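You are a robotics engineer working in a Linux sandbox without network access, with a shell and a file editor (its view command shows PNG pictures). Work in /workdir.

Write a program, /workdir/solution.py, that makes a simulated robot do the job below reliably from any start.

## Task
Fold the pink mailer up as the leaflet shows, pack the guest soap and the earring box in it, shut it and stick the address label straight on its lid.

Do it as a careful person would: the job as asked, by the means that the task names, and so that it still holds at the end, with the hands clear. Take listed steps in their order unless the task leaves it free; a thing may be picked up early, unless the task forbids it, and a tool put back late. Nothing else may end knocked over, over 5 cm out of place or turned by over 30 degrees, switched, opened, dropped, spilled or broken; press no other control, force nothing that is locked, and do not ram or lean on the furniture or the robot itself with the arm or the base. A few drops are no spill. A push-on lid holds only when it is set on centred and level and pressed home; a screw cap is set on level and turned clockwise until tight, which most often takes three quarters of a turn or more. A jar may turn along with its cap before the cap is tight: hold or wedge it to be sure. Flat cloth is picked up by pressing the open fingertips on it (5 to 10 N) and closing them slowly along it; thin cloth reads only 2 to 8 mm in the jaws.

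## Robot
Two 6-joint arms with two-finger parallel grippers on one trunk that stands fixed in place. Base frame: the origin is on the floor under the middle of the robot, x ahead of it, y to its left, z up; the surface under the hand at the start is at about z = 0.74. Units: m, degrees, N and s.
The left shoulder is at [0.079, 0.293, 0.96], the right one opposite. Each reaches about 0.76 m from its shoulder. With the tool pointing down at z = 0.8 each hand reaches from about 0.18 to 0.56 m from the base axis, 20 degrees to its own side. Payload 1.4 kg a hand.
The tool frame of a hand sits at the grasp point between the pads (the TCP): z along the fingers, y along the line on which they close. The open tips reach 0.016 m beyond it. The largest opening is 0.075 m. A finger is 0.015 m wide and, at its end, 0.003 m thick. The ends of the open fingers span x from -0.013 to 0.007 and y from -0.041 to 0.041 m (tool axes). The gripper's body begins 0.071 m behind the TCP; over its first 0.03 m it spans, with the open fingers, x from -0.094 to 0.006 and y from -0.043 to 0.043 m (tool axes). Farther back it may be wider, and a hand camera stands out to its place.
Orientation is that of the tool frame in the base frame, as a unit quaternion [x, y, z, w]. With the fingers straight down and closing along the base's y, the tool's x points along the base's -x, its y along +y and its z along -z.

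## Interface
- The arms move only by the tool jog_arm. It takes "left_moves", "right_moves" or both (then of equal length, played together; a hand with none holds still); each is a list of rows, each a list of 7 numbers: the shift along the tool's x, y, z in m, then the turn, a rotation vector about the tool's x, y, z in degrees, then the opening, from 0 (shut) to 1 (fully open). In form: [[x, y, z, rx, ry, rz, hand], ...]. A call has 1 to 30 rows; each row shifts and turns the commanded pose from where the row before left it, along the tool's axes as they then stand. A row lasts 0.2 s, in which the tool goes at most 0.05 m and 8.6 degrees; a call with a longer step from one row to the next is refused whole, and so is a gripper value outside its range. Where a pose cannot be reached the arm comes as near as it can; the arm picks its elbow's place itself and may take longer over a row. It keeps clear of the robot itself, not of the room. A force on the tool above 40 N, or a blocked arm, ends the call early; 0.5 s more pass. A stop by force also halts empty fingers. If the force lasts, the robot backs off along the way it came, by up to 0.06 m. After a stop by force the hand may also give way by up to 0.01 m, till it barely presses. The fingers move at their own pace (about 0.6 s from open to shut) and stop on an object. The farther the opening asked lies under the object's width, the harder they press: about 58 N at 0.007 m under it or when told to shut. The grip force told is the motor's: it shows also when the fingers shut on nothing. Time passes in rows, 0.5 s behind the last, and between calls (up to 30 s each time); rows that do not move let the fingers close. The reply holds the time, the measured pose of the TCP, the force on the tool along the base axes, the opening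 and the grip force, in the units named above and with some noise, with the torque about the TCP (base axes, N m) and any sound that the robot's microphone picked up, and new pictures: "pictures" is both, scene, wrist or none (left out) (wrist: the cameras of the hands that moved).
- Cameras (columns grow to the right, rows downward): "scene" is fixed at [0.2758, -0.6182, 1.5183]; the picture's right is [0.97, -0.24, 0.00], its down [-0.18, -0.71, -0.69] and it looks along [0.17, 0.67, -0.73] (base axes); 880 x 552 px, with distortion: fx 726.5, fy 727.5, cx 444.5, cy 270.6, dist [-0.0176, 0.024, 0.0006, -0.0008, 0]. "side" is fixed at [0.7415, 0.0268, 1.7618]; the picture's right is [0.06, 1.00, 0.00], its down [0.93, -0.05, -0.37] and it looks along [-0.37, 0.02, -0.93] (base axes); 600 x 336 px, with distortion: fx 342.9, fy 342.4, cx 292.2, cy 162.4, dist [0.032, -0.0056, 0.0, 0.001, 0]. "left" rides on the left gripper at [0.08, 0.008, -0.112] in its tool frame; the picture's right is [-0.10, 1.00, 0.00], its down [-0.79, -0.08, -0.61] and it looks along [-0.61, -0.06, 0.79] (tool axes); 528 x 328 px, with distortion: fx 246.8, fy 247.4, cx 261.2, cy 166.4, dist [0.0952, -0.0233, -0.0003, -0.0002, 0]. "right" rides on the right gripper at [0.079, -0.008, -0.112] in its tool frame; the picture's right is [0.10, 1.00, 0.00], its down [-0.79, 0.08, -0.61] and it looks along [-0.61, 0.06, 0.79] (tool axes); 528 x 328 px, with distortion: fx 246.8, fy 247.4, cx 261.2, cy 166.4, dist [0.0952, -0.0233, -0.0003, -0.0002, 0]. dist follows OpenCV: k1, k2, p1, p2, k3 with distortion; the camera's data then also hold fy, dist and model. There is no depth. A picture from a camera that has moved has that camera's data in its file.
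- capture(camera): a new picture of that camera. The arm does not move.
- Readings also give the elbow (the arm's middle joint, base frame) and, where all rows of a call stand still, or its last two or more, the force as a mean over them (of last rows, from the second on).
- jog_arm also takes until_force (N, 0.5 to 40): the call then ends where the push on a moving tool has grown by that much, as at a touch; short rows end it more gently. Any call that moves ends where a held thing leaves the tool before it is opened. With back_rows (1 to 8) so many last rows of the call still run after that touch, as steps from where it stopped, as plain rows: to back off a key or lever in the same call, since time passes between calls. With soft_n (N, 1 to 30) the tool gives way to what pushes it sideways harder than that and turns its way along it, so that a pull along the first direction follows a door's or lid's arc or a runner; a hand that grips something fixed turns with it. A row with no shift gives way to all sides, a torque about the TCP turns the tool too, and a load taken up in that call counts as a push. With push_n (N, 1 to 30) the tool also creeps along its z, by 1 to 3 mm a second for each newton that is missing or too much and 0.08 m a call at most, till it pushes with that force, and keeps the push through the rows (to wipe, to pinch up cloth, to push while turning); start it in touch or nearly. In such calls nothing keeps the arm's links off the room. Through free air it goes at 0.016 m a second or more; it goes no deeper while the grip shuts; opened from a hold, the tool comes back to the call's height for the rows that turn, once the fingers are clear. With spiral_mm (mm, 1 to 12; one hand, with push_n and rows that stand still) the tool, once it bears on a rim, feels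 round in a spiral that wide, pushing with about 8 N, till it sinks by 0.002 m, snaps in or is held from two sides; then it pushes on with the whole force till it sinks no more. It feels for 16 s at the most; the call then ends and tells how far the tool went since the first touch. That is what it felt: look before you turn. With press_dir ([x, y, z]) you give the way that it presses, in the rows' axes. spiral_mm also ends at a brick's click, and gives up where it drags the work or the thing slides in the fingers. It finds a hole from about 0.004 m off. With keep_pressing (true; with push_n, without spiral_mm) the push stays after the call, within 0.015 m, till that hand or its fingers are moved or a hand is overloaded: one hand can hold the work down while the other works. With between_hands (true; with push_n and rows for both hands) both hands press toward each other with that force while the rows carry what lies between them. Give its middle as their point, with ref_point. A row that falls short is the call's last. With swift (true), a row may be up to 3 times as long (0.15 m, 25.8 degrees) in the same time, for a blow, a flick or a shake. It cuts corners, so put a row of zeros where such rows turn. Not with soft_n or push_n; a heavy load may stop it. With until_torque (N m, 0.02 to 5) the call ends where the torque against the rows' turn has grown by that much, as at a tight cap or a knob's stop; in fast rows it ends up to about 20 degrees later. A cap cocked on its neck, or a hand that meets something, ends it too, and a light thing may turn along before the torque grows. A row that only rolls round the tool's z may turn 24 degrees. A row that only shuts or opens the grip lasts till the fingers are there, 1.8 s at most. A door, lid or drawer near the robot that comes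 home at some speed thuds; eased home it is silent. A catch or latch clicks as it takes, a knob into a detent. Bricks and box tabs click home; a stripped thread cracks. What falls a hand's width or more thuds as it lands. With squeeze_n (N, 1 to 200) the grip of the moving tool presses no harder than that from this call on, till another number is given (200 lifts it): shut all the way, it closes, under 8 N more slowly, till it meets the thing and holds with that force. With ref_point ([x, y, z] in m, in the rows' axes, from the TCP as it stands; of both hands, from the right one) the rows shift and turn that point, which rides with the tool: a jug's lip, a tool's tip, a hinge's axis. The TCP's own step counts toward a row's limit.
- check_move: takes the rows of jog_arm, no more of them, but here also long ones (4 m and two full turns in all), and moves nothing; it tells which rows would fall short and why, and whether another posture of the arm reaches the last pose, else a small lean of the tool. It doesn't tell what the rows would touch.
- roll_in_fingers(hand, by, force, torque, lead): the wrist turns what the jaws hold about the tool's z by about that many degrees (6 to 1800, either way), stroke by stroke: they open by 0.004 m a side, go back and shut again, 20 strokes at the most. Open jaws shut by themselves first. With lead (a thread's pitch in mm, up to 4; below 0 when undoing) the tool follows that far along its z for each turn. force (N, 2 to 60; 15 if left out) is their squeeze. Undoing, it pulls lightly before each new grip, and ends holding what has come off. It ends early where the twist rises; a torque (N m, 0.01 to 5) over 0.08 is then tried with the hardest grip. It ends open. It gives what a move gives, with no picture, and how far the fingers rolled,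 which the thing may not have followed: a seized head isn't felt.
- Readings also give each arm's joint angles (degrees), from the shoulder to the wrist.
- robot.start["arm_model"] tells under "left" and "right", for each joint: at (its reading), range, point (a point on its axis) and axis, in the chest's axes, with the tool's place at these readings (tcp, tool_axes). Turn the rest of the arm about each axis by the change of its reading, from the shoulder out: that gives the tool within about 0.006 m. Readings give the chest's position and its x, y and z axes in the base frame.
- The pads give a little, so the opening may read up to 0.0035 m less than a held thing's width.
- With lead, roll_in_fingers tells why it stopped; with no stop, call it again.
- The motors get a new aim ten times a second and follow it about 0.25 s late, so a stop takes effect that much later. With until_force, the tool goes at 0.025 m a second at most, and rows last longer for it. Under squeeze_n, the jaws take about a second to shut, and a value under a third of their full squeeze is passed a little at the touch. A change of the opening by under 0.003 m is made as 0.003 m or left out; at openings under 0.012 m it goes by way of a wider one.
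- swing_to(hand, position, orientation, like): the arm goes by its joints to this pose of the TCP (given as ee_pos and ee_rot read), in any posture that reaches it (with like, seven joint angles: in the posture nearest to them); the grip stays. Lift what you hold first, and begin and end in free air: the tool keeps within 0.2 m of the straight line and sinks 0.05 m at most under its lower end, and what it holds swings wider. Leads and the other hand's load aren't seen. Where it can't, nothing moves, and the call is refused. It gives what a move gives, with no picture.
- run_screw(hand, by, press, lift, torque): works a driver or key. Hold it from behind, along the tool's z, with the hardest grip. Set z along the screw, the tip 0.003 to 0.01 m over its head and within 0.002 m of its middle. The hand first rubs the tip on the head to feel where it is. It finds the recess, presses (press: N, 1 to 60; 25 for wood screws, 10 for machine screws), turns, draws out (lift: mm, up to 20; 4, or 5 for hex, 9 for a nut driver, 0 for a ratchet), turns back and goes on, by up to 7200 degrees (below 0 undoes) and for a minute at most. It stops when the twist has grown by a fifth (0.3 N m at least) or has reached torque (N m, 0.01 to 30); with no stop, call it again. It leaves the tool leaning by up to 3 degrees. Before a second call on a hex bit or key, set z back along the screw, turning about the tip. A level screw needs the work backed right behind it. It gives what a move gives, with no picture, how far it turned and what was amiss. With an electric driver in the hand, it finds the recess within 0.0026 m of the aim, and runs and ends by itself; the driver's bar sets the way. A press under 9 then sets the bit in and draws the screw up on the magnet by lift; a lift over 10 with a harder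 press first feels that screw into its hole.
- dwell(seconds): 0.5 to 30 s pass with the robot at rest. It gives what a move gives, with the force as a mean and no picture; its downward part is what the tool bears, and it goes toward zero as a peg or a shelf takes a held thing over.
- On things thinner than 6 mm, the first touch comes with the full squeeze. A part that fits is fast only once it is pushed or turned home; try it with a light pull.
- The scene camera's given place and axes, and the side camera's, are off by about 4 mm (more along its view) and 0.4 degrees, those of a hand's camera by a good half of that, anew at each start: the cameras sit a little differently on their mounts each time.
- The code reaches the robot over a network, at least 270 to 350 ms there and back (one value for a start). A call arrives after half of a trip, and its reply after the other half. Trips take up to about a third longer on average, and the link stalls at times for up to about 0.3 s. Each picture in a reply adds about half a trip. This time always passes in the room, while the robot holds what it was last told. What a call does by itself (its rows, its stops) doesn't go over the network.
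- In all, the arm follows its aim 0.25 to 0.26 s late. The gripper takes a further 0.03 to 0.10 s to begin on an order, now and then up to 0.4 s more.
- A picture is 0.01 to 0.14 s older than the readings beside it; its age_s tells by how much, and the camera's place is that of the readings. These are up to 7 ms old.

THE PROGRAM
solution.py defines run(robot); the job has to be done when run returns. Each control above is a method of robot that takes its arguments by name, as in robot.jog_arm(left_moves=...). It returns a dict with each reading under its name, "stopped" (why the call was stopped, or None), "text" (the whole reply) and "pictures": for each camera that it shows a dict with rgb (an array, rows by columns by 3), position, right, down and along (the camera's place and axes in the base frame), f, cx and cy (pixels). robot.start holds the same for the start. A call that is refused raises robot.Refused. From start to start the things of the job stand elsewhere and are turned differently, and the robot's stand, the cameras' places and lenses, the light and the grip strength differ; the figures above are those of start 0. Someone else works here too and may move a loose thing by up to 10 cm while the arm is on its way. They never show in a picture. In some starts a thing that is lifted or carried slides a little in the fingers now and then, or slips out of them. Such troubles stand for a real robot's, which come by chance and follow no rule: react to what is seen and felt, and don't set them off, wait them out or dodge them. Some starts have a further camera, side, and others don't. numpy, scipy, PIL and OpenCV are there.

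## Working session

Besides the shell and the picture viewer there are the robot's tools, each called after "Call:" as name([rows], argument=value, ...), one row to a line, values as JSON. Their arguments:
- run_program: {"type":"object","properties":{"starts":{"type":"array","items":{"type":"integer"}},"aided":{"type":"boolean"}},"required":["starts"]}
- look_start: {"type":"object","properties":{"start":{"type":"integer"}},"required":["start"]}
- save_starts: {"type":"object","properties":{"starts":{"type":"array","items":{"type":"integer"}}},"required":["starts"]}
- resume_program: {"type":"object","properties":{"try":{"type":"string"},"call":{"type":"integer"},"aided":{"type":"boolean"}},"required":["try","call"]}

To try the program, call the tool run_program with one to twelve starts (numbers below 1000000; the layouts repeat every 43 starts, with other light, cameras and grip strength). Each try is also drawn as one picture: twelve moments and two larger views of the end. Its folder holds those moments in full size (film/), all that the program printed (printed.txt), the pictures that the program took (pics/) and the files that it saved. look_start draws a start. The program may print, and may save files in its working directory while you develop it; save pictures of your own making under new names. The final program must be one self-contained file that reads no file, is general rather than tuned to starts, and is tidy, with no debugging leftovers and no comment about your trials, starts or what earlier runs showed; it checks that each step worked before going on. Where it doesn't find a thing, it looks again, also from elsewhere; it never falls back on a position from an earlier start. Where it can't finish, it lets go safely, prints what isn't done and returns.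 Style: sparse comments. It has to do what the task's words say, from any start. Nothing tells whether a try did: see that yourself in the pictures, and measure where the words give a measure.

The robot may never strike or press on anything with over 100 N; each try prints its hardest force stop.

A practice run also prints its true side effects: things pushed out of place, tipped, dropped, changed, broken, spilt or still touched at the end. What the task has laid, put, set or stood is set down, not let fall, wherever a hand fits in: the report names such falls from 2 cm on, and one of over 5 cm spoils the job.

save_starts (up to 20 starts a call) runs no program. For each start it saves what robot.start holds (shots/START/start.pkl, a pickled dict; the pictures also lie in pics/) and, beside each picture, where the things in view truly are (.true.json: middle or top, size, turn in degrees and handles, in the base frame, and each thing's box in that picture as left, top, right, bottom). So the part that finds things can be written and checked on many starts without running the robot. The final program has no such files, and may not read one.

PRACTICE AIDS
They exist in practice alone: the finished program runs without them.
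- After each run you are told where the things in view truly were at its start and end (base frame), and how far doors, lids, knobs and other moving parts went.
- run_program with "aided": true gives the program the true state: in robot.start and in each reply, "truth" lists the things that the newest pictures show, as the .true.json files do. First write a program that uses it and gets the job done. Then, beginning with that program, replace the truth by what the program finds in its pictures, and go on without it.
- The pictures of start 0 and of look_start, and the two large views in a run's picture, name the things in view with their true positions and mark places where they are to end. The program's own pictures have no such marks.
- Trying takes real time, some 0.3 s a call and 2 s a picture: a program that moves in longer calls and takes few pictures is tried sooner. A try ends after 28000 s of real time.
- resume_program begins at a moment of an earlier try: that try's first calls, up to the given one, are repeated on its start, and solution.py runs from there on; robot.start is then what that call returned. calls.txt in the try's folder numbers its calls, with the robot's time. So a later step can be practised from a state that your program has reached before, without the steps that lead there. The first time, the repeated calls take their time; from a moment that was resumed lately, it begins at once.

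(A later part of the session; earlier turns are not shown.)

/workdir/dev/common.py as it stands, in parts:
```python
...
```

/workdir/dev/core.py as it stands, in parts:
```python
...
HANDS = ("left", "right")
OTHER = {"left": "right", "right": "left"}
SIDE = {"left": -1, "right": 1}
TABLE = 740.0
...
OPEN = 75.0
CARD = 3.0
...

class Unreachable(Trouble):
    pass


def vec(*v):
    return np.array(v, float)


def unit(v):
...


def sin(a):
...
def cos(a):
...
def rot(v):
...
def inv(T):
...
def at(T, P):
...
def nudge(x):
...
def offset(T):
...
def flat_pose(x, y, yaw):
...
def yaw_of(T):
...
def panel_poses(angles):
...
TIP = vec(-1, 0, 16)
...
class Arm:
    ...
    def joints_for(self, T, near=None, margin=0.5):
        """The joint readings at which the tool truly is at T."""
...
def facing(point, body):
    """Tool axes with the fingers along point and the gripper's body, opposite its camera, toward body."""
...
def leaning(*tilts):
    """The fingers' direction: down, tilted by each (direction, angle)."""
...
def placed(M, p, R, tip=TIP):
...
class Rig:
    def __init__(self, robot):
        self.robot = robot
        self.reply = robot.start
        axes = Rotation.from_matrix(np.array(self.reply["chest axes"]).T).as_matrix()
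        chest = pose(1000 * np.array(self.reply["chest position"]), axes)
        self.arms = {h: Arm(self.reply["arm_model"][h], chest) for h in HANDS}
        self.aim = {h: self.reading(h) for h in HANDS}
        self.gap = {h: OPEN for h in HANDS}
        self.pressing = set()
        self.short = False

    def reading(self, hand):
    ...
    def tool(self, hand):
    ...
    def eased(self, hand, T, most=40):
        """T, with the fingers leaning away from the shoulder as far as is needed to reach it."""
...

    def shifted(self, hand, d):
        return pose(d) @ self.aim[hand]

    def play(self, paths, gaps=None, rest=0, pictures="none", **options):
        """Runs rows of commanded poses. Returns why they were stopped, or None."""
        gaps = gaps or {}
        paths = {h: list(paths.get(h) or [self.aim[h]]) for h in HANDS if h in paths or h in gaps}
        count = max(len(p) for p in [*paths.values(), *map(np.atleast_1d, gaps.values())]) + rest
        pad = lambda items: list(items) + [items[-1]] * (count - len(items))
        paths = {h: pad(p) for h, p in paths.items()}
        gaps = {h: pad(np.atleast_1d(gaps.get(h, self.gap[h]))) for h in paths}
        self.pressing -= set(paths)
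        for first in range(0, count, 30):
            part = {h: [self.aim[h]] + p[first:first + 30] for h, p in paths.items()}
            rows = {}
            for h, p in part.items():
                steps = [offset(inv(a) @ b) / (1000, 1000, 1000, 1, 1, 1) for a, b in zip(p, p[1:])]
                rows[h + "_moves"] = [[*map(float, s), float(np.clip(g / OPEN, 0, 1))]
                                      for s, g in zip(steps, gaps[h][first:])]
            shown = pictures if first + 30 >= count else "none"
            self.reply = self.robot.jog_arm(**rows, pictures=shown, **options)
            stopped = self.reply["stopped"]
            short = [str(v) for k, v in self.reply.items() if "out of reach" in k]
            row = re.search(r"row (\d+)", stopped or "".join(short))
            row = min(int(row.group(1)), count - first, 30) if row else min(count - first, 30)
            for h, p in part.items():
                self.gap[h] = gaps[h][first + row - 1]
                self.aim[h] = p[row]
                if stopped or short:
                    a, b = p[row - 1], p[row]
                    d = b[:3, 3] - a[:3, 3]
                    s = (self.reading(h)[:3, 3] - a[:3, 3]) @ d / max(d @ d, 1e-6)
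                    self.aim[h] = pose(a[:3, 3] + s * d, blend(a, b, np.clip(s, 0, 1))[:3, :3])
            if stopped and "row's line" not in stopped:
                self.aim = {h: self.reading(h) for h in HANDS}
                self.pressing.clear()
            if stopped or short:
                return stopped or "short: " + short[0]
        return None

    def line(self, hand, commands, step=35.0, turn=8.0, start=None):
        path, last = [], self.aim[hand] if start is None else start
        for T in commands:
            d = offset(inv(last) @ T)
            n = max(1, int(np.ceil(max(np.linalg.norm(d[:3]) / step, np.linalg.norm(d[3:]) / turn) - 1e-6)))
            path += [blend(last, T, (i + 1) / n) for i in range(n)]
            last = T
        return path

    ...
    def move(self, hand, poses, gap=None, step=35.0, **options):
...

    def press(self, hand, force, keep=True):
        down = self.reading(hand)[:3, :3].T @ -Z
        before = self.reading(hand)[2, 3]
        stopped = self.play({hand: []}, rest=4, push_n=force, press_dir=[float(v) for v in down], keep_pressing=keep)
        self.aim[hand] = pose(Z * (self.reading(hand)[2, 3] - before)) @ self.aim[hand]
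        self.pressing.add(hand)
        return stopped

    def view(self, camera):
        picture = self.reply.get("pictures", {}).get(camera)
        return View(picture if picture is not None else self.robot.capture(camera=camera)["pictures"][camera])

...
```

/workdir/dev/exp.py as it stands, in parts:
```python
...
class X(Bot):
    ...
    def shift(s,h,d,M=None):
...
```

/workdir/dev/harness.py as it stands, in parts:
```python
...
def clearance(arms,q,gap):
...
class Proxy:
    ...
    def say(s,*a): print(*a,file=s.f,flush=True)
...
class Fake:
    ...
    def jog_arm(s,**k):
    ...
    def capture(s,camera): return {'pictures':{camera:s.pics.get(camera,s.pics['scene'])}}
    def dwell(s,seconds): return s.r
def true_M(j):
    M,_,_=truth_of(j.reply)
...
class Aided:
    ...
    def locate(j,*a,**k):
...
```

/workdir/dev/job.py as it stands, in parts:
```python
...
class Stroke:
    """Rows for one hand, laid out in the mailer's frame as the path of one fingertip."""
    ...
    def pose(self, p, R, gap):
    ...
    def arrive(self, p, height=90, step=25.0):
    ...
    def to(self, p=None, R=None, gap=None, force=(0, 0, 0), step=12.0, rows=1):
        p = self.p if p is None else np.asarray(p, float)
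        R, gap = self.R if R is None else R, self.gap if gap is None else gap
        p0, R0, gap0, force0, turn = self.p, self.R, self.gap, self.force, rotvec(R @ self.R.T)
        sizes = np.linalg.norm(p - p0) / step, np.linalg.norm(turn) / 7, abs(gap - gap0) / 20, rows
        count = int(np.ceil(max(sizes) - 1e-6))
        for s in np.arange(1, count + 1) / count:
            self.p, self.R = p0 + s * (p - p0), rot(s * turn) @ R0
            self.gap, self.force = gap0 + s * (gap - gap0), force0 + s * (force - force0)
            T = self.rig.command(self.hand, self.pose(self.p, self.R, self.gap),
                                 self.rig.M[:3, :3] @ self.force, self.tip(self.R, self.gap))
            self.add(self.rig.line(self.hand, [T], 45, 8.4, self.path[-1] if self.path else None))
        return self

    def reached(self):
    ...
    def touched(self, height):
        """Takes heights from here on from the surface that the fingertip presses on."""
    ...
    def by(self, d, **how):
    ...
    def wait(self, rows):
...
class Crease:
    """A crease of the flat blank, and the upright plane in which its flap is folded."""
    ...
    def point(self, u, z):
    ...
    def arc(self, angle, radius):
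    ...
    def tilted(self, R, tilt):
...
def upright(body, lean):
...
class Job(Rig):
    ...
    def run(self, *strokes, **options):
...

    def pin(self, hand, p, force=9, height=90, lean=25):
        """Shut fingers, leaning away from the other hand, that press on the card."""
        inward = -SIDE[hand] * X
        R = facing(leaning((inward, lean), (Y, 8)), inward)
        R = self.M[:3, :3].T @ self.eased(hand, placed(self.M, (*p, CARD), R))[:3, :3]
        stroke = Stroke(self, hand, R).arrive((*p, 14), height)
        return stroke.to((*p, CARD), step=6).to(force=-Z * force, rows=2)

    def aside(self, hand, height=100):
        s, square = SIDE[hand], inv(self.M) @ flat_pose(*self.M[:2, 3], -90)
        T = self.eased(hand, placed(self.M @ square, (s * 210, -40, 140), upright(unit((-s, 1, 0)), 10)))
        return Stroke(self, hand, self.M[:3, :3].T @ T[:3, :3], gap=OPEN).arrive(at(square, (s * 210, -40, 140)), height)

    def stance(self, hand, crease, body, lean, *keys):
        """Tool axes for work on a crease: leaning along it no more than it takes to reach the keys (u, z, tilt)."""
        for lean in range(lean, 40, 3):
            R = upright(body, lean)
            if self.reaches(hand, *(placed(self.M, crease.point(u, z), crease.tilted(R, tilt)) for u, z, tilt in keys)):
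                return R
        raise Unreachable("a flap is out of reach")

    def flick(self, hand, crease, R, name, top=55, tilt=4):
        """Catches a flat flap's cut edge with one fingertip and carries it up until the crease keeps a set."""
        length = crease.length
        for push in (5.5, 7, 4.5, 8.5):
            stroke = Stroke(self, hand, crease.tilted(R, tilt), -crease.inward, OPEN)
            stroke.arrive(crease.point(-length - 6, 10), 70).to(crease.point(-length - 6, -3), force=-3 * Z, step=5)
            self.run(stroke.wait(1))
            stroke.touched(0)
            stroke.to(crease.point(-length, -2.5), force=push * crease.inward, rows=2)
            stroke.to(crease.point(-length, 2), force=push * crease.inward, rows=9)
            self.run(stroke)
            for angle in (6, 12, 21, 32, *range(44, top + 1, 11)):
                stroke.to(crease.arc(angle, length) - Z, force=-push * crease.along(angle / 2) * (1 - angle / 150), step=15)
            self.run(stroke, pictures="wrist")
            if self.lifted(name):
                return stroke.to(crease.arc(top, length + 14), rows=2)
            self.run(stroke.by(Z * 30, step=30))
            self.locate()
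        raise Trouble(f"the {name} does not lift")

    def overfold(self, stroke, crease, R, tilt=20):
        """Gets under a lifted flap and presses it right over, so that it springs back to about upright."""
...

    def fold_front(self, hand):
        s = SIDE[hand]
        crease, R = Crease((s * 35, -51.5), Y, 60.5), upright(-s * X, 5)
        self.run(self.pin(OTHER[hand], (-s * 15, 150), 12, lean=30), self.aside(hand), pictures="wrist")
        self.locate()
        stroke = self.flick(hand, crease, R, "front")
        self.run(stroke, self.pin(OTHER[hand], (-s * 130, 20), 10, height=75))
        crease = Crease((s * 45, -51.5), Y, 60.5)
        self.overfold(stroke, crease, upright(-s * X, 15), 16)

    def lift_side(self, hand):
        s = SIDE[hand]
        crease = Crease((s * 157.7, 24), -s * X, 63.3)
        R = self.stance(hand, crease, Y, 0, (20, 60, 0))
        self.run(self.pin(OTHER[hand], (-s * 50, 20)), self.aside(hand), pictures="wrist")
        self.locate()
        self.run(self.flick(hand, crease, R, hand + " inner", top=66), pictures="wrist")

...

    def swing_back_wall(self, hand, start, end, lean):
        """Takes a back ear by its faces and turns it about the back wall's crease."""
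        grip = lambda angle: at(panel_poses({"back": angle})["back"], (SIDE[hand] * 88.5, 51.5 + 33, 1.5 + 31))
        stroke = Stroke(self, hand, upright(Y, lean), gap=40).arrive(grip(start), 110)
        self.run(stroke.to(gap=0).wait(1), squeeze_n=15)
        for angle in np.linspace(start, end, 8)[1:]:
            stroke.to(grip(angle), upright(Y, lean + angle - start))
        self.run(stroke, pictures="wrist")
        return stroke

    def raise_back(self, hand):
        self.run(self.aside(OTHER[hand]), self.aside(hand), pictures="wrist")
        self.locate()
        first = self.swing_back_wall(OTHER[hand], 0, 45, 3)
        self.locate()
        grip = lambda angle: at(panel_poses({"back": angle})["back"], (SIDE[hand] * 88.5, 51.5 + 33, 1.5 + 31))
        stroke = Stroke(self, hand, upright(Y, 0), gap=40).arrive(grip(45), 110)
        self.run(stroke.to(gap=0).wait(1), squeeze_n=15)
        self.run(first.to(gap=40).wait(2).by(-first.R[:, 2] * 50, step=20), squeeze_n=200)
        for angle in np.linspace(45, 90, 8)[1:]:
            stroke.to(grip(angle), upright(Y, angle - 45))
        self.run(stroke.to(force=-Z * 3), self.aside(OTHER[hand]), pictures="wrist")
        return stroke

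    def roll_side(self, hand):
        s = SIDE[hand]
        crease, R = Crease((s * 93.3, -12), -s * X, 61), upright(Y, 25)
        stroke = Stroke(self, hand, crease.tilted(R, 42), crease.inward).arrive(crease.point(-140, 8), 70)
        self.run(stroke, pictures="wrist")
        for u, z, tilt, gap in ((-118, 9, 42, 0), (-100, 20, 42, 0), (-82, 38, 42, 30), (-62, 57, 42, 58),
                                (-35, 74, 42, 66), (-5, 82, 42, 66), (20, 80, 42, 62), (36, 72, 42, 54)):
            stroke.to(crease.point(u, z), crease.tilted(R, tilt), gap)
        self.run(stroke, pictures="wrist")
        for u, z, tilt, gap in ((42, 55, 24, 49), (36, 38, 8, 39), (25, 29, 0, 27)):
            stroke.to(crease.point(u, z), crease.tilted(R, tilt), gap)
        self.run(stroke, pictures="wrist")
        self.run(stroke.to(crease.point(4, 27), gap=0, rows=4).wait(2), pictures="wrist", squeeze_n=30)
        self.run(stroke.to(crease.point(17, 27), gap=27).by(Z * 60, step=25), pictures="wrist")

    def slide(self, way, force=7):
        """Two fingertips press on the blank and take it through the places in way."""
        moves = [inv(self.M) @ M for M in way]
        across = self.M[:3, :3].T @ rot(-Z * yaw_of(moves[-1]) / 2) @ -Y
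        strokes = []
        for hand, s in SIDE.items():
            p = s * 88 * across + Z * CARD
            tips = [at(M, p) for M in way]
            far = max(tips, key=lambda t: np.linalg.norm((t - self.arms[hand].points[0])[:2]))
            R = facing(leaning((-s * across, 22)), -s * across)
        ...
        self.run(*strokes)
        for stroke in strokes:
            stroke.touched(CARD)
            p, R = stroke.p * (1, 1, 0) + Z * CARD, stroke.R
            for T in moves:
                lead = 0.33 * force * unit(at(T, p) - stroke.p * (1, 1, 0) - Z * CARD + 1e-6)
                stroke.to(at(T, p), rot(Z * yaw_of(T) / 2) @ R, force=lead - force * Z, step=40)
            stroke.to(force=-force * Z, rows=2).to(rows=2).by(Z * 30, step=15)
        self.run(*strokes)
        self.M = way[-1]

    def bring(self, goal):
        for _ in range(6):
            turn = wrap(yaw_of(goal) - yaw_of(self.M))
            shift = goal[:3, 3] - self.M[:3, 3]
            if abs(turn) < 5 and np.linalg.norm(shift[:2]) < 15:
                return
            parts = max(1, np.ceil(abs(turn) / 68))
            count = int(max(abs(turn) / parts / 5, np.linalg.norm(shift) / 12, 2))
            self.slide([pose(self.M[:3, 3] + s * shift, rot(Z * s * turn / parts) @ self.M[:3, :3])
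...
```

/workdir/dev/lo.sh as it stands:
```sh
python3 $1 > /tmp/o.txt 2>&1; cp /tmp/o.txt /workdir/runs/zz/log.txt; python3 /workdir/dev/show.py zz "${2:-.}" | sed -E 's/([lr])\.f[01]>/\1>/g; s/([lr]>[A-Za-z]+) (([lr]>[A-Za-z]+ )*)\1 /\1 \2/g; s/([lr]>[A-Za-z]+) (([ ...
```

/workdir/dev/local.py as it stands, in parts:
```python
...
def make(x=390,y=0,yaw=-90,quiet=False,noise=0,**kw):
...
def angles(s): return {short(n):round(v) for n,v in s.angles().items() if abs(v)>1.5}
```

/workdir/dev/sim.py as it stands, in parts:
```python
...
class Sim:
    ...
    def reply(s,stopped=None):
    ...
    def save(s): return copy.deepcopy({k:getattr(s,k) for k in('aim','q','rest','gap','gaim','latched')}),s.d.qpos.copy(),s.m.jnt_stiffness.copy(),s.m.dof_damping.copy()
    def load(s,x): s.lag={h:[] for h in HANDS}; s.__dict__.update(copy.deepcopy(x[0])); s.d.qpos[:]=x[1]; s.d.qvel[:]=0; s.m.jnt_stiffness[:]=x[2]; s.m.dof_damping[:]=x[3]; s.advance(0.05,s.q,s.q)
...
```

View /workdir/runs/023_start18/film.png

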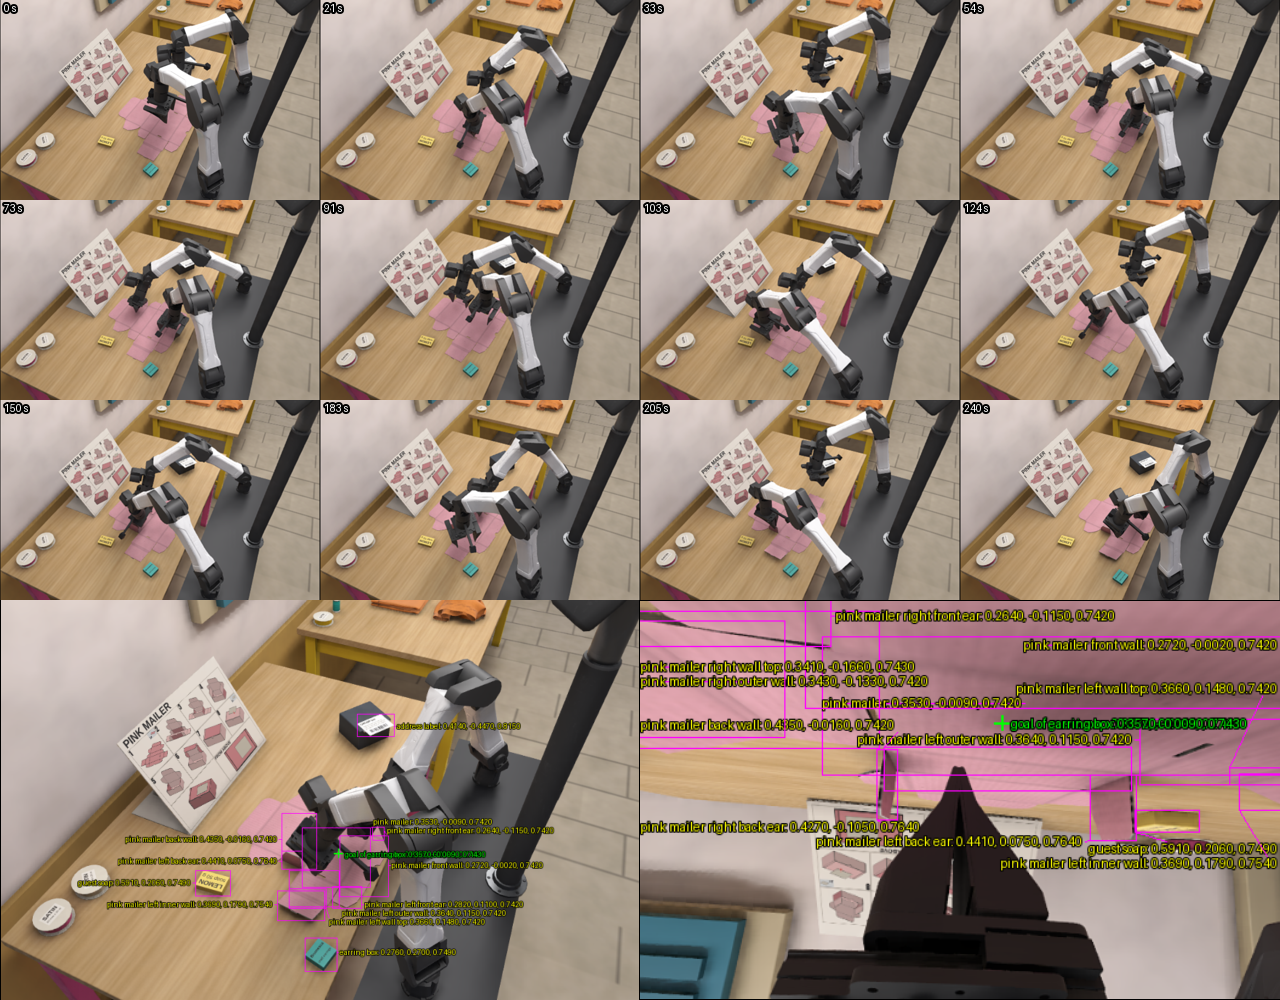

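```bash
cd /workdir && python3 - <<'E'
import pickle
L=pickle.load(open('runs/023_start20/log.pkl','rb'))
for e in L:
    if e['n'] in(88,31): print(e['text'][:700]); print()
E
cat > /tmp/t.py <<'E'
import sys; sys.path.insert(0,'/workdir/dev')
from harness import *
from job import *
import itertools
f=Fake(20); j=Job(f); j.M=flat_pose(400,0,-90)
def q(h,T):
    try: return j.arms[h].joints_for(T,margin=3)
    except Unreachable: return None
res=[]
for fx,fl,ft in itertools.product((-30,-50,-70),(0,5,10),(4,)):
    cr=Crease((fx,-51.5),Y,60.5); R=cr.tilted(upright(X,fl),ft); st=Stroke(j,'left',R,-Y,75)
    Q=[q('left',st.pose(p,R,75)) for p in (cr.point(-60,0),cr.arc(55,52))]
    for dx,lean,ly,head in itertools.product((35,50,65),(30,40,48),(-10,0,10),(-30,0,30,60)):
        p=(fx+dx,40,3); Rp=facing(leaning((-X,lean),(Y,ly)),rot(-Z*head)@-X); qr=q('right',placed(j.M,p,Rp))
        if qr is None or any(x is None for x in Q): continue
        res.append((min(clearance(j.arms,{'left':x,'right':qr},{'left':75,'right':0}) for x in Q),fx,fl,dx,lean,ly,head))
for dx in (35,50,65):
  for lean in (30,40,48):
    for r in sorted([r for r in res if r[3]==dx and r[4]==lean],key=lambda r:-r[0][0])[:2]: print(r)
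E
python3 /tmp/t.py
```

```text
clock: 89.1
left_ee_pos: [0.4085, 0.0188, 0.85]
left_ee_rot: [0.693, 0.712, -0.03, 0.109]
left_contact_force: [-4.3, 3.1, -0.3]
left_moment: [-0.02, -0.03, 0.01]
left_width: 0.0
left_grasp_force: 45.9
left_joint angles: [41.5, 38.3, 0.0, 82.5, 46.7, 86.1, -46.5]
left_elbow: [0.1981, 0.178, 1.1671]
left hand out of reach, approached as far as the arm can: row 2 (row 2: the arm would meet the other arm; short by 0.01 m and 1.0 degrees)
right_ee_pos: [0.5519, -0.0287, 0.7754]
right_ee_rot: [-0.686, 0.691, 0.128, 0.188]
right_contact_force: [1.1, 0.3, -1.2]
right_moment: [0.0, -0.08, 0.03]
right_width: 0.075
right_grasp_force: 0.1
right_joint angles: [26.6, 67.7, 0.0, 46.5, 49.1, 69.5, -60.0]
ri

clock: 245.1
left_ee_pos: [0.334, 0.075, 0.7973]
left_ee_rot: [0.01, 0.968, -0.057, 0.242]
left_contact_force: [-3.5, 2.0, 6.6]
left_moment: [-0.1, 0.01, -0.03]
left_width: 0.0277
left_grasp_force: 3.9
left_joint angles: [41.2, 18.4, 0.0, 130.9, 4.6, 102.9, 37.0]
left_elbow: [0.1378, 0.2318, 1.21]
right_ee_pos: [0.39, -0.0767, 0.7911]
right_ee_rot: [0.044, 0.92, -0.042, 0.387]
right_contact_force: [0.0, -0.2, 1.8]
right_moment: [0.05, 0.14, -0.02]
right_width: 0.0021
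right_grasp_force: 15.6
right_joint angles: [44.6, 27.1, 0.0, 126.6, -5.2, 125.2, 39.9]
right_elbow: [0.16, -0.201, 1.1951]
left joints allow a turn about the tool's z of: [0.0, -80.0]
chest position: [-0.0002, -0.0001, 0.96]
ch

((36, 'finger', 'body'), -30, 10, 35, 30, -10, 60)
((36, 'finger', 'body'), -50, 10, 35, 30, -10, 60)
((45, 'finger', 'body'), -30, 10, 35, 40, -10, 60)
((45, 'finger', 'body'), -50, 10, 35, 40, -10, 60)
((55, 'finger', 'body'), -30, 10, 35, 48, -10, 60)
((55, 'finger', 'body'), -50, 10, 35, 48, -10, 60)
((42, 'finger', 'body'), -30, 10, 50, 30, -10, 60)
((42, 'finger', 'body'), -50, 10, 50, 30, -10, 60)
((54, 'finger', 'body'), -30, 10, 50, 40, -10, 60)
((54, 'finger', 'body'), -50, 10, 50, 40, -10, 60)
((65, 'finger', 'body'), -50, 10, 50, 48, -10, 60)
((65, 'finger', 'body'), -70, 10, 50, 48, -10, 60)
((50, 'finger', 'body'), -30, 10, 65, 30, -10, 60)
((50, 'finger', 'body'), -50, 10, 65, 30, -10, 60)
((63, 'finger', 'body'), -30, 10, 65, 40, -10, 60)
((63, 'finger', 'body'), -50, 10, 65, 40, -10, 60)
((68, 'fore', 'trunk'), -70, 5, 65, 48, -10, 60)
((67, 'fore', 'trunk'), -70, 10, 65, 48, -10, 60)
```

```bash
cd /workdir && python3 - <<'E'
import pickle
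L=pickle.load(open('runs/023_start20/log.pkl','rb'))
for e in L:
    if e['n'] in(88,): print(e['stopped']); print(e['text'][700:1200])
import sys; sys.path.insert(0,'dev')
from harness import *
f=Fake(20); print(f.arms['left'].limits)
L=pickle.load(open('runs/023_start18/log.pkl','rb'))
for e in L:
    if e['n'] in(78,79): print(e['left_joint angles'],e['left_ee_pos'],e['left_contact_force'],e['M'][:3,3],[ (t['name'],t['centre']) for t in e['truth'] if 'left back ear' in t['name'] or t['name']=='pink mailer'], e['pictures']['left'].get('age_s') if e['pictures'] else '')
E
```

```text
stopped in row 9 (left hand): the held thing left the tool; the commanded pose is now the measured one
est axes: [[1.0, 0.0, 0.0002], [0.0, 1.0, 0.0], [-0.0002, 0.0, 1.0]]
stopped in row 9 (left hand): the held thing left the tool; the commanded pose is now the measured one
[[-148.  173.]
 [ -88.  118.]
 [   2.  175.]
 [ -88.   88.]
 [   2.  178.]
 [-118.  118.]]
[23.7, 81.0, 0.0, 17.2, 83.0, 90.2, 15.0] [0.4992, 0.096, 0.7862] [-2.6, 1.0, 1.1] [407.7  -0.4 740.3] [('pink mailer', [0.411, 0.013, 0.742]), ('pink mailer left back ear', [0.501, 0.092, 0.764])] 
[31.2, 31.4, 0.0, 119.8, -19.2, 108.2, 15.7] [0.4875, 0.0886, 0.8106] [-6.2, 2.1, 15.5] [407.7  -0.4 740.3] [('pink mailer', [0.328, 0.049, 0.742]), ('pink mailer left back ear', [0.417, 0.129, 0.764])] 0.029
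```

```bash
cd /workdir && python3 - <<'E'
import pickle,sys,cv2,numpy as np
sys.path.insert(0,'dev'); import common
L=pickle.load(open('runs/023_start18/log.pkl','rb')); L2=pickle.load(open('runs/023_start33/log.pkl','rb'))
ims=[e['pictures']['left']['rgb'] for e in L if e['n'] in(77,79,82)]+[e['pictures']['left']['rgb'] for e in L2 if e['n'] in(109,112)]+[e['pictures']['right']['rgb'] for e in L2 if e['n'] in(112,)]
common.save('out/a.png',np.vstack([np.hstack(ims[:3]),np.hstack(ims[3:])]))
for e in L:
    if 77<=e['n']<=83: print(e['n'],[ (t['centre'],t['yaw'],t['tilt']) for t in e['truth'] if t['name']=='pink mailer'],e['left_ee_pos'],e['left_width'],e['left_grasp_force'])
E
```

```text
77 [([0.407, 0.011, 0.742], -97.0, 0)] [0.3633, 0.2219, 0.8929] 0.075 0.1
78 [([0.411, 0.013, 0.742], -97.0, 0)] [0.4992, 0.096, 0.7862] 0.0026 17.4
79 [([0.328, 0.049, 0.742], -96.0, 0)] [0.4875, 0.0886, 0.8106] 0.003 16.0
80 [([0.383, 0.013, 0.761], -97.0, 7)] [0.4674, 0.0995, 0.7888] 0.0026 14.6
81 [([0.351, 0.031, 0.742], -96.0, 0)] [0.3527, 0.137, 0.8259] 0.0396 0.0
82 [([0.351, 0.031, 0.742], -96.0, 0)] [0.2877, 0.2584, 0.8961] 0.0746 0.0
83 [([0.351, 0.031, 0.742], -96.0, 0)] [0.3655, 0.2757, 0.7565] 0.0 40.7
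```

View /workdir/out/a.png

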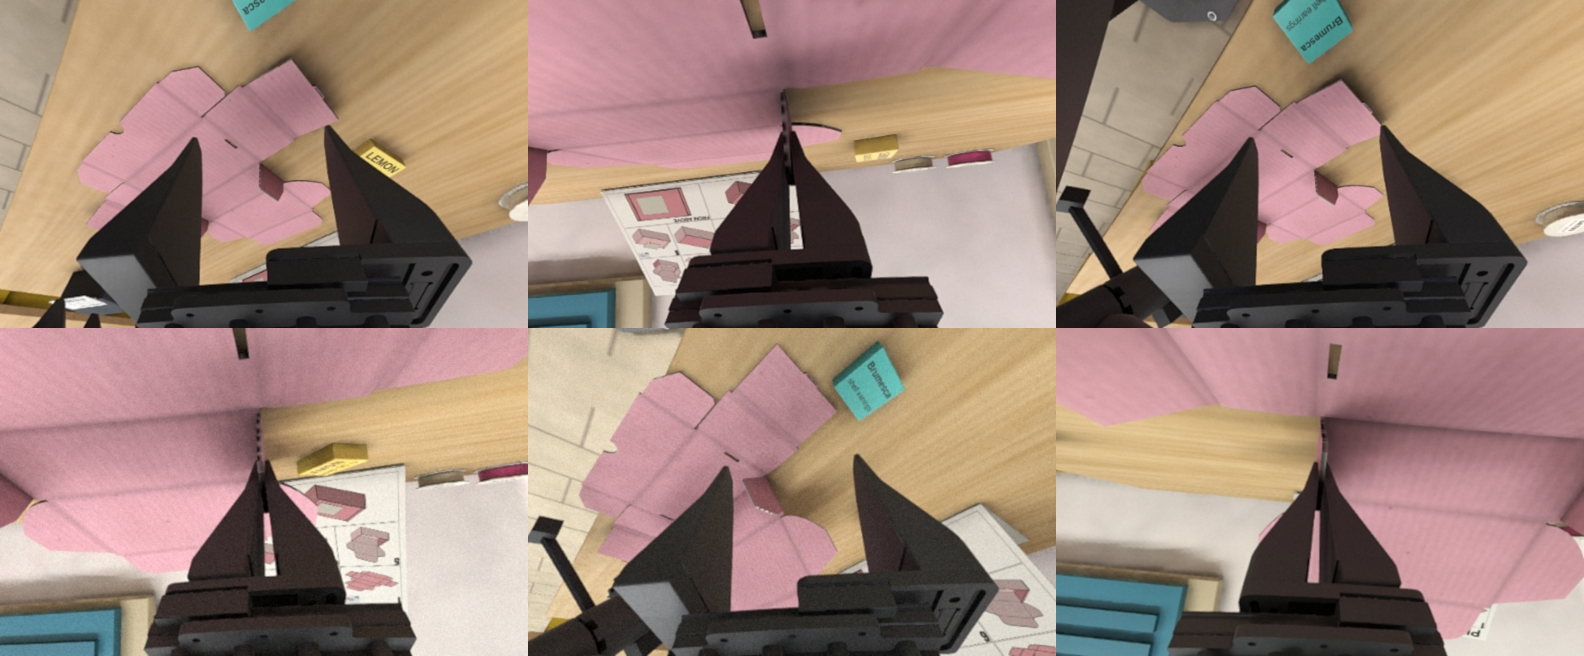

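```bash
cd /workdir
python3 - <<'E'
s=open('dev/core.py').read()
old=s[s.index('    def play(self'):s.index('    def line(self')]
new='''    def play(self, paths, gaps=None, rest=0, pictures="none", **options):
        """Runs rows of commanded poses. Returns False if a held thing left the fingers on the way."""
        gaps = gaps or {}
        paths = {h: list(paths.get(h) or [self.aim[h]]) for h in HANDS if h in paths or h in gaps}
        count = max(len(p) for p in [*paths.values(), *map(np.atleast_1d, gaps.values())]) + rest
        pad = lambda items: list(items) + [items[-1]] * (count - len(items))
        paths = {h: pad(p) for h, p in paths.items()}
        gaps = {h: pad(np.atleast_1d(gaps.get(h, self.gap[h]))) for h in paths}
        done, kept = 0, True
        while done < count:
            part, rows = {}, {}
            for h, path in paths.items():
                part[h] = [self.aim[h]]
                for T in path[done:done + 30]:
                    d = offset(inv(part[h][-1]) @ T)
                    share = min(1, 49 / (np.linalg.norm(d[:3]) + 1e-9), 8.5 / (np.linalg.norm(d[3:]) + 1e-9))
                    part[h].append(part[h][-1] @ nudge(share * d))
                steps = [offset(inv(a) @ b) / (1000, 1000, 1000, 1, 1, 1) for a, b in zip(part[h], part[h][1:])]
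                rows[h + "_moves"] = [[*map(float, s), float(np.clip(g / OPEN, 0, 1))]
                                      for s, g in zip(steps, gaps[h][done:])]
            row = min(count - done, 30)
            self.reply = self.robot.jog_arm(**rows, pictures=pictures if done + row == count else "none", **options)
            why = self.reply["stopped"] or "".join(str(v) for k, v in self.reply.items() if "out of reach" in k)
            named = re.search(r"row (\\d+)", why)
            row = min(row, int(named.group(1))) if named else row
            done += row
            for h in paths:
                self.gap[h] = gaps[h][done - 1]
                self.aim[h] = self.reading(h) if why else part[h][row]
            if why:
                self.adrift |= set(HANDS)
                kept = False
                if "left the tool" not in why:
                    raise Blocked(why)
        return kept

    def settle(self):
        """After a stop the commanded pose is known only roughly; a swing in free air sets it anew."""
        for hand in sorted(self.adrift):
            T = self.aim[hand]
            try:
                self.reply = self.robot.swing_to(
                    hand=hand, position=list(T[:3, 3] / 1000), like=list(self.reply[hand + "_joint angles"]),
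                    orientation=list(Rotation.from_matrix(T[:3, :3]).as_quat()))
            except self.robot.Refused:
                continue
            self.adrift.discard(hand)

'''
s=s.replace(old,new)
s=s.replace('''        self.pressing = set()
        self.short = False
''','''        self.adrift = set()
''')
old=s[s.index('    def press(self'):s.index('    def view(self')]
s=s.replace(old,'')
old=s[s.index('    def shifted(self'):s.index('    def play(self')]
s=s.replace(old,'')
s=s.replace('''class Unreachable(Trouble):
    pass
''','''class Unreachable(Trouble):
    pass


class Blocked(Trouble):
    pass
''')
open('dev/core.py','w').write(s)

s=open('dev/job.py').read()
s=s.replace('''        count = int(np.ceil(max(sizes) - 1e-6))
''','''        arm = self.rig.arms[self.hand]
        bend = arm.joints_for(self.pose(p, R, gap)) - arm.joints_for(self.pose(p0, R0, gap0))
        count = int(np.ceil(max(*sizes, abs(bend[:4]).max() / max(4, step / 3)) - 1e-6))
''')
old=s[s.index('            stroke.arrive(crease.point(-length - 6, 10), 70)'):s.index('            for angle in (6, 12')]
s=s.replace(old,'''            stroke.arrive(crease.point(-length - 6, 10), 70).to(crease.point(-length - 6, -2), force=-7 * Z, step=5)
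            self.run(stroke.wait(1))
            stroke.touched(0)
            stroke.to(crease.point(-length, 0), force=push * crease.inward - 7 * Z, rows=2)
            stroke.to(force=push * crease.inward, rows=7)
            self.run(stroke.to(crease.point(-length, 3), force=push * crease.inward, rows=4))
''')
s=s.replace("for push in (5.5, 7, 4.5, 8.5):","for push in (5.5, 4.5, 7, 5.5):")
old=s[s.index('    def pin(self'):s.index('    def aside(')]
s=s.replace(old,'''    def pin(self, hand, p, force=9, height=90, lean=25, tilt=8, heading=0):
        """Shut fingers, leaning away from the other hand, that press on the card."""
        inward = -SIDE[hand] * X
        R = facing(leaning((inward, lean), (Y, tilt)), inward * cos(heading) + Y * sin(heading))
        R = self.M[:3, :3].T @ self.eased(hand, placed(self.M, (*p, CARD), R))[:3, :3]
        stroke = Stroke(self, hand, R).arrive((*p, 14), height)
        return stroke.to((*p, CARD), step=6).to(force=-Z * force, rows=2)

''')
old=s[s.index('    def fold_front(self'):s.index('    def lift_side(')]
s=s.replace(old,'''    def fold_front(self, hand):
        s = SIDE[hand]
        crease, R = Crease((s * 50, -51.5), Y, 60.5), upright(-s * X, 8)
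        self.run(self.pin(OTHER[hand], (0, 38), 12, lean=40, tilt=-10, heading=60), self.aside(hand), pictures="wrist")
        self.locate()
        stroke = self.flick(hand, crease, R, "front")
        self.run(stroke, self.pin(OTHER[hand], (-s * 130, 25), 10, height=75))
        self.overfold(stroke, crease, upright(-s * X, 15), 16)

''')
old=s[s.index('    def swing_back_wall('):s.index('    def roll_side(')]
s=s.replace(old,'''    def raise_back(self, hand):
        """Takes a back ear by its faces, turns it about the back wall's crease and holds it down on the base."""
        s = SIDE[hand]
        self.run(self.pin(OTHER[hand], (-s * 45, -15), 12, lean=28, tilt=14), self.aside(hand), pictures="wrist")
        self.locate()
        grip = lambda angle: at(panel_poses({"back": angle})["back"], (s * 88.5, 51.5 + 33, 1.5 + 29))
        stroke = Stroke(self, hand, upright(Y, 14), gap=40).arrive(grip(0), 110)
        self.run(stroke.to(gap=0).wait(1), squeeze_n=15, pictures="wrist")
        for angle in np.linspace(0, 90, 10)[1:]:
            stroke.to(grip(angle), upright(Y, 14 + 0.31 * angle), step=6)
        self.run(stroke.to(force=-Z * 4, rows=2), pictures="wrist")
        self.run(self.aside(OTHER[hand]), pictures="wrist")
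        return stroke

''')
old=s[s.index('        for stroke in strokes:\n            stroke.touched(CARD)'):s.index('    def bring(')]
s=s.replace(old,'''        for stroke in strokes:
            stroke.touched(CARD)
            p, R = stroke.p * (1, 1, 0) + Z * CARD, stroke.R
            for T in moves:
                lead = 0.5 * force * unit(at(T, p) - stroke.p * (1, 1, 0) - Z * CARD + 1e-6)
                stroke.to(at(T, p), rot(Z * yaw_of(T) / 2) @ R, force=lead - force * Z, step=40)
        self.run(*strokes)
        for _ in range(2):
            lags = [(stroke.p - stroke.reached()) * (1, 1, 0) for stroke in strokes]
            if max(map(np.linalg.norm, lags)) > 6:
                self.run(*(stroke.to(force=stroke.force + np.clip(0.3 * lag, -3, 3), rows=2)
                           for stroke, lag in zip(strokes, lags)))
        for stroke in strokes:
            stroke.to(stroke.reached() * (1, 1, 0) + Z * CARD, force=-force * Z, rows=2).to(rows=2).by(Z * 30, step=15)
        self.run(*strokes)
        self.M = way[-1]

''')
s=s.replace("if abs(turn) < 5 and np.linalg.norm(shift[:2]) < 15:","if abs(turn) < 7 and np.linalg.norm(shift[:2]) < 20:")
s=s.replace('''    def stance(self''','''    def clear(self):
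        for hand in HANDS:
            rise = TABLE + 110 - at(self.tool(hand), TIP)[2]
            if rise > 8:
                self.move(hand, [self.eased(hand, pose(Z * rise) @ self.tool(hand))])
        self.run(*map(self.aside, HANDS), pictures="wrist")
        self.settle()

    def stance(self''')
open('dev/job.py','w').write(s)
s=open('dev/harness.py').read()
s=s.replace(">22\n",">12\n")
s=s.replace("    def dwell(s,seconds): return s.r","    def dwell(s,seconds): return s.r\n    def swing_to(s,**k): return s.r")
open('dev/harness.py','w').write(s)
s=open('dev/sim.py').read()
s=s.replace("    def dwell(s,seconds)","    def swing_to(s,**k): return s.reply()\n    def dwell(s,seconds)")
open('dev/sim.py','w').write(s)
E
cat > dev/first.py <<'E'
from core import *
def attempt(j,f,*a,**k):
    try: f(*a,**k); return True
    except Trouble as e: j.robot.say('TROUBLE',f.__name__,a,e); j.clear()
def first_half(j):
    A=lambda n:j.robot.A.get(n,0)
    def until(test,f,*a,n=2):
        for _ in range(n):
            if not test(): attempt(j,f,*a)
    attempt(j,j.bring,flat_pose(405,-25,-90))
    until(lambda:A('front')>55,j.fold_front,'left')
    j.angles['front']=A('front')
    for h in HANDS: until(lambda:A(h+' back ear')>70,j.fold_back_ear,h)
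    if A('front')>55:
        for h in HANDS: until(lambda:A(h+' front ear')>70,j.fold_front_ear,h)
    for h in HANDS[::-1]: until(lambda:A(h+' top')>9,j.lift_side,h)
    if A('right back ear')>60:
        j.raise_back('right'); j.locate(); j.roll_side('left'); j.robot.dwell(seconds=1)
E
cat > /tmp/t.py <<'E'
import sys; sys.path.insert(0,'/workdir/dev')
from local import *
from first import *
s,j=make(438,45,-86,impratio=5)
first_half(j)
E
time sh dev/lo.sh /tmp/t.py 'bring|:19[0-9]|raise|roll|NEAR|FORCE' | cut -c1-170 | tail -45
```

```text
20 68s fold_back_ear:214 l[-48 78 6] F[0 0 9] w-2 r[205 -31 140] F[0 0 0] w75 M(2,-2,-1)  l>back r>back 
21 72s flick:181 r[107 76 3] F[0 0 10] w75 M(0,0,-0)  l>back r>table 
22 75s flick:185 r[100 77 4] F[3 0 0] w75 M(-1,0,0)  l>back r>RBE r>table 
23 78s flick:188 r[78 78 44] F[2 0 2] w75 M(-2,0,0)  l>back r>RBE RBE=55
24 80s overfold:200 r[132 77 12] F[0 0 0] w35 M(-2,0,0)  l>back r>RBE RBE=24
25 85s overfold:205 r[40 76 13] F[0 0 4] w35 M(-2,0,0)  l>back r>RBE RBE=173
26 87s overfold:208 r[99 79 75 ] F[0 0 0] w35 M(-2,0,0)  l>back r>RBE RBE=90
27 92s fold_front_ear:237 l[-203 -40 140] F[0 0 0] w75 r[69 12 6] F[0 0 9] w-2 M(-2,-3,1)  l>back r>base 
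28 99s fold_front_ear:247 l[-56 -50 30] F[-1 0 1] w5 M(0,0,0)  l>LFE l>front r>base F=90 LFE=176
29 100s fold_front_ear:247 l[-56 -50 30] F[-1 0 0] w5 M(0,0,0)  l>LFE l>front r>base 
30 103s fold_front_ear:250 l[-111 -48 83] F[0 0 0] w50 M(0,0,0)  l>LFE l>front r>base F=86 LFE=92
31 106s fold_front_ear:237 l[-68 12 6] F[0 0 9] w-2 r[204 -30 140] F[0 0 0] w75 M(1,-1,0)  l>base l>LFE r>base 
32 113s fold_front_ear:247 r[56 -49 30] F[2 0 1] w5 M(-1,1,0)  l>base l>LFE r>front r>RFE F=90 LFE=94 RFE=176
33 114s fold_front_ear:247 r[56 -50 30] F[1 0 1] w5 M(-1,0,0)  l>base l>LFE r>front r>RFE 
34 118s fold_front_ear:250 r[111 -47 83] F[0 0 0] w50 M(-1,0,0)  l>base l>LFE r>front r>RFE F=86 LFE=92 RFE=92
35 121s lift_side:231 l[-46 17 6] F[0 0 8] w-2 r[204 -32 142] F[0 0 0] w75 M(-1,-1,0)  l>base l>LFE 
36 125s flick:181 r[188 24 3] F[0 0 10] w75 M(0,0,0)  l>base r>table 
37 128s flick:185 r[182 25 4] F[4 0 0] w75 M(-1,0,0)  l>base r>RI r>table 
38 131s flick:188 r[164 24 60] F[7 0 4] w75 M(-5,1,0)  l>base r>RI RW=28
39 132s lift_side:233 r[149 25 73] F[0 0 0] w75 M(-5,1,0)  l>base r>RI RI=21 RT=8 RW=0
40 136s lift_side:231 l[-47 18 6] F[0 0 8] w-2 r[208 -38 140] F[0 0 0] w75 M(-5,0,0)  l>base 
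41 139s flick:181 r[188 24 3] F[0 0 10] w75 M(0,0,0)  l>base r>table 
42 143s flick:185 r[171 24 6] F[1 0 0] w75 M(-0,0,0)  l>base r>RI r>table RI=26 RT=6
43 145s flick:188 r[136 26 60] F[0 0 0] w75 M(-0,0,0)  l>base r>RI RI=35 RT=23 RW=15
44 147s lift_side:233 r[149 25 73] F[0 0 0] w75 M(-0,0,0)  l>base r>RI RI=31 RT=19
45 152s lift_side:231 l[-204 -35 140] F[0 0 0] w75 r[48 18 6] F[0 0 9] w-2 M(-1,-2,0)  l>base r>base r>RI RI=21 RT=8 RW=0
46 156s flick:181 l[-188 24 3] F[0 0 10] w75 M(-0,0,-0)  l>table r>base 
47 159s flick:185 l[-182 25 4] F[-4 0 0] w75 M(1,0,-0)  l>LI l>table r>base 
48 162s flick:188 l[-144 25 61] F[-1 0 1] w75 M(4,0,-0)  l>LI r>base LI=44 LT=22
49 163s lift_side:233 l[-149 25 73] F[0 0 0] w75 M(4,1,-0)  l>LI r>base LI=21 LT=9
50 167s lift_side:231 l[-206 -39 140] F[0 0 0] w75 r[48 18 6] F[0 0 9] w-2 M(4,0,-0)  r>base 
51 170s flick:181 l[-188 24 3] F[0 0 11] w75 M(-0,0,-0)  l>table r>base 
52 174s flick:185 l[-171 23 6] F[0 0 0] w75 M(-0,0,-0)  l>LI l>table r>base LI=25
53 176s flick:188 l[-135 27 61] F[0 0 0] w75 M(0,0,-0)  l>LI r>base LI=33 LT=22 LW=18
54 178s lift_side:233 l[-149 25 73] F[0 0 0] w75 M(0,0,-0)  l>LI r>base LI=30 LT=19 LW=15
55 183s raise_back:255 l[-43 -16 6] F[0 0 12] w-2 r[204 -33 140] F[0 0 0] w75 M(0,-0,-0)  l>LI l>base r>base LI=21 LT=9 LW=0
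56 187s raise_back:259 r[90 88 34] F[-1 0 0] w2 M(-0,0,0)  l>base r>RBE 
57 192s raise_back:262 r[90 31 41] F[1 0 4] w2 M(0,-2,-0)  l>base r>RBE B=62
58 195s raise_back:263 l[-204 -36 139] F[0 0 0] w75 M(0,-4,0)  l>base l>front r>RBE B=69 F=83
59 198s roll_side:270 l[-236 -8 9] F[0 0 0] w-2 M(-1,-1,-0)  r>RBE 
60 204s roll_side:274 l[-79 -10 56] F[0 0 0] w54 M(3,-6,2)  l>LW l>LI r>RBE LI=49 LT=49 LW=79 RBE=92
61 207s roll_side:277 l[-80 -6 33] F[0 0 1] w27 M(2,-5,1)  l>LW l>LI r>RBE B=67 LI=99 LT=55 LW=89
62 209s roll_side:278 l[-90 -4 31] F[-2 0 2] w7 M(1,-5,0)  l>LT l>LW l>LI r>RBE B=65 LFE=90 LI=135 LT=44
63 211s roll_side:279 l[-89 -6 88] F[0 0 0] w27 M(-1,-5,-0)  l>LT l>LW l>LI r>RBE B=63 LFE=92 LI=72 LT=30 LW=40 RBE=90
64 212s first_half:18 l[-89 -6 88] F[0 0 0] w27 r[89 25 35] F[0 0 0] w2 M(-1,-6,-0)  r>RBE 
real	0m44.419s
user	0m43.914s
sys	0m0.163s
```

```bash
cd /workdir && python3 dev/show.py zz | head -14 | cut -c1-170
```

```text
== zz
1 5s slide:293 l[-86 1 5 ] F[-1 -1 8] w-2 r[86 -5 5 ] F[1 -1 8] w-2 M(0,0,0) !! hits: l.f0>base l.f1>base r.f0>base r.f1>base 
2 7s slide:300 l[-15 -34 5] F[-2 1 6] w-2 r[153 -48 5] F[-1 1 11] w-2 M(67,-38,-2) !! hits: l.f0>base l.f1>base r.f0>RW r.f0>base r.f1>RW r.f1>base 
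3 9s slide:308 l[-14 -33 34] F[0 0 0] w-2 r[153 -47 34] F[0 0 0] w-2 M(67,-38,-2) !! hits: l.f0>base l.f1>base r.f0>RW r.f0>base r.f1>RW r.f1>base 
4 12s bring:321 l[-204 -34 140] F[0 0 0] w75 r[204 -34 140] F[0 0 0] w75 M(-1,-0,2) 
5 16s fold_front:221 l[-205 -28 140] F[0 0 0] w75 r[0 42 5] F[0 0 12] w-2 M(-0,-0,-0) !! hits: r.f1>base 
6 20s flick:181 l[-46 -83 3] F[0 0 12] w75 M(-0,-0,-0) !! hits: l.f1>table r.f1>base 
7 23s flick:185 l[-47 -72 6] F[-1 -4 0] w75 M(-0,2,-0) !! hits: l.f1>front l.f1>table r.f1>base 
8 26s flick:188 l[-46 -46 54] F[0 -2 3] w75 M(-0,3,-1) !! hits: l.f1>front r.f1>base F=55
9 31s fold_front:224 l[-45 -53 66] F[0 0 0] w75 r[124 21 6] F[0 0 9] w-2 M(2,4,-1) !! hits: l.f1>front r.f0>RW r.f1>RW r.f1>base F=21
10 33s overfold:200 l[-45 -106 11] F[0 0 0] w35 M(2,4,-1) !! hits: l.f0>front r.f0>RW r.f1>RW NEAR (31, 'fore', 'trunk', 4) F=15
11 37s overfold:205 l[-44 8 18] F[-1 -3 15] w35 M(2,8,-2) !! hits: l.f0>front l.f1>front r.f0>RW r.f1>RW F=164
12 40s overfold:208 l[-41 -63 88] F[0 0 0] w35 M(2,9,-3) !! hits: l.f1>front r.f0>RW r.f1>RW F=85
13 44s fold_back_ear:214 l[-208 -27 140] F[0 0 0] w75 r[48 79 6] F[0 0 9] w-2 M(2,9,-3) !! hits: r.f0>RW r.f0>back r.f1>RW r.f1>back 
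```

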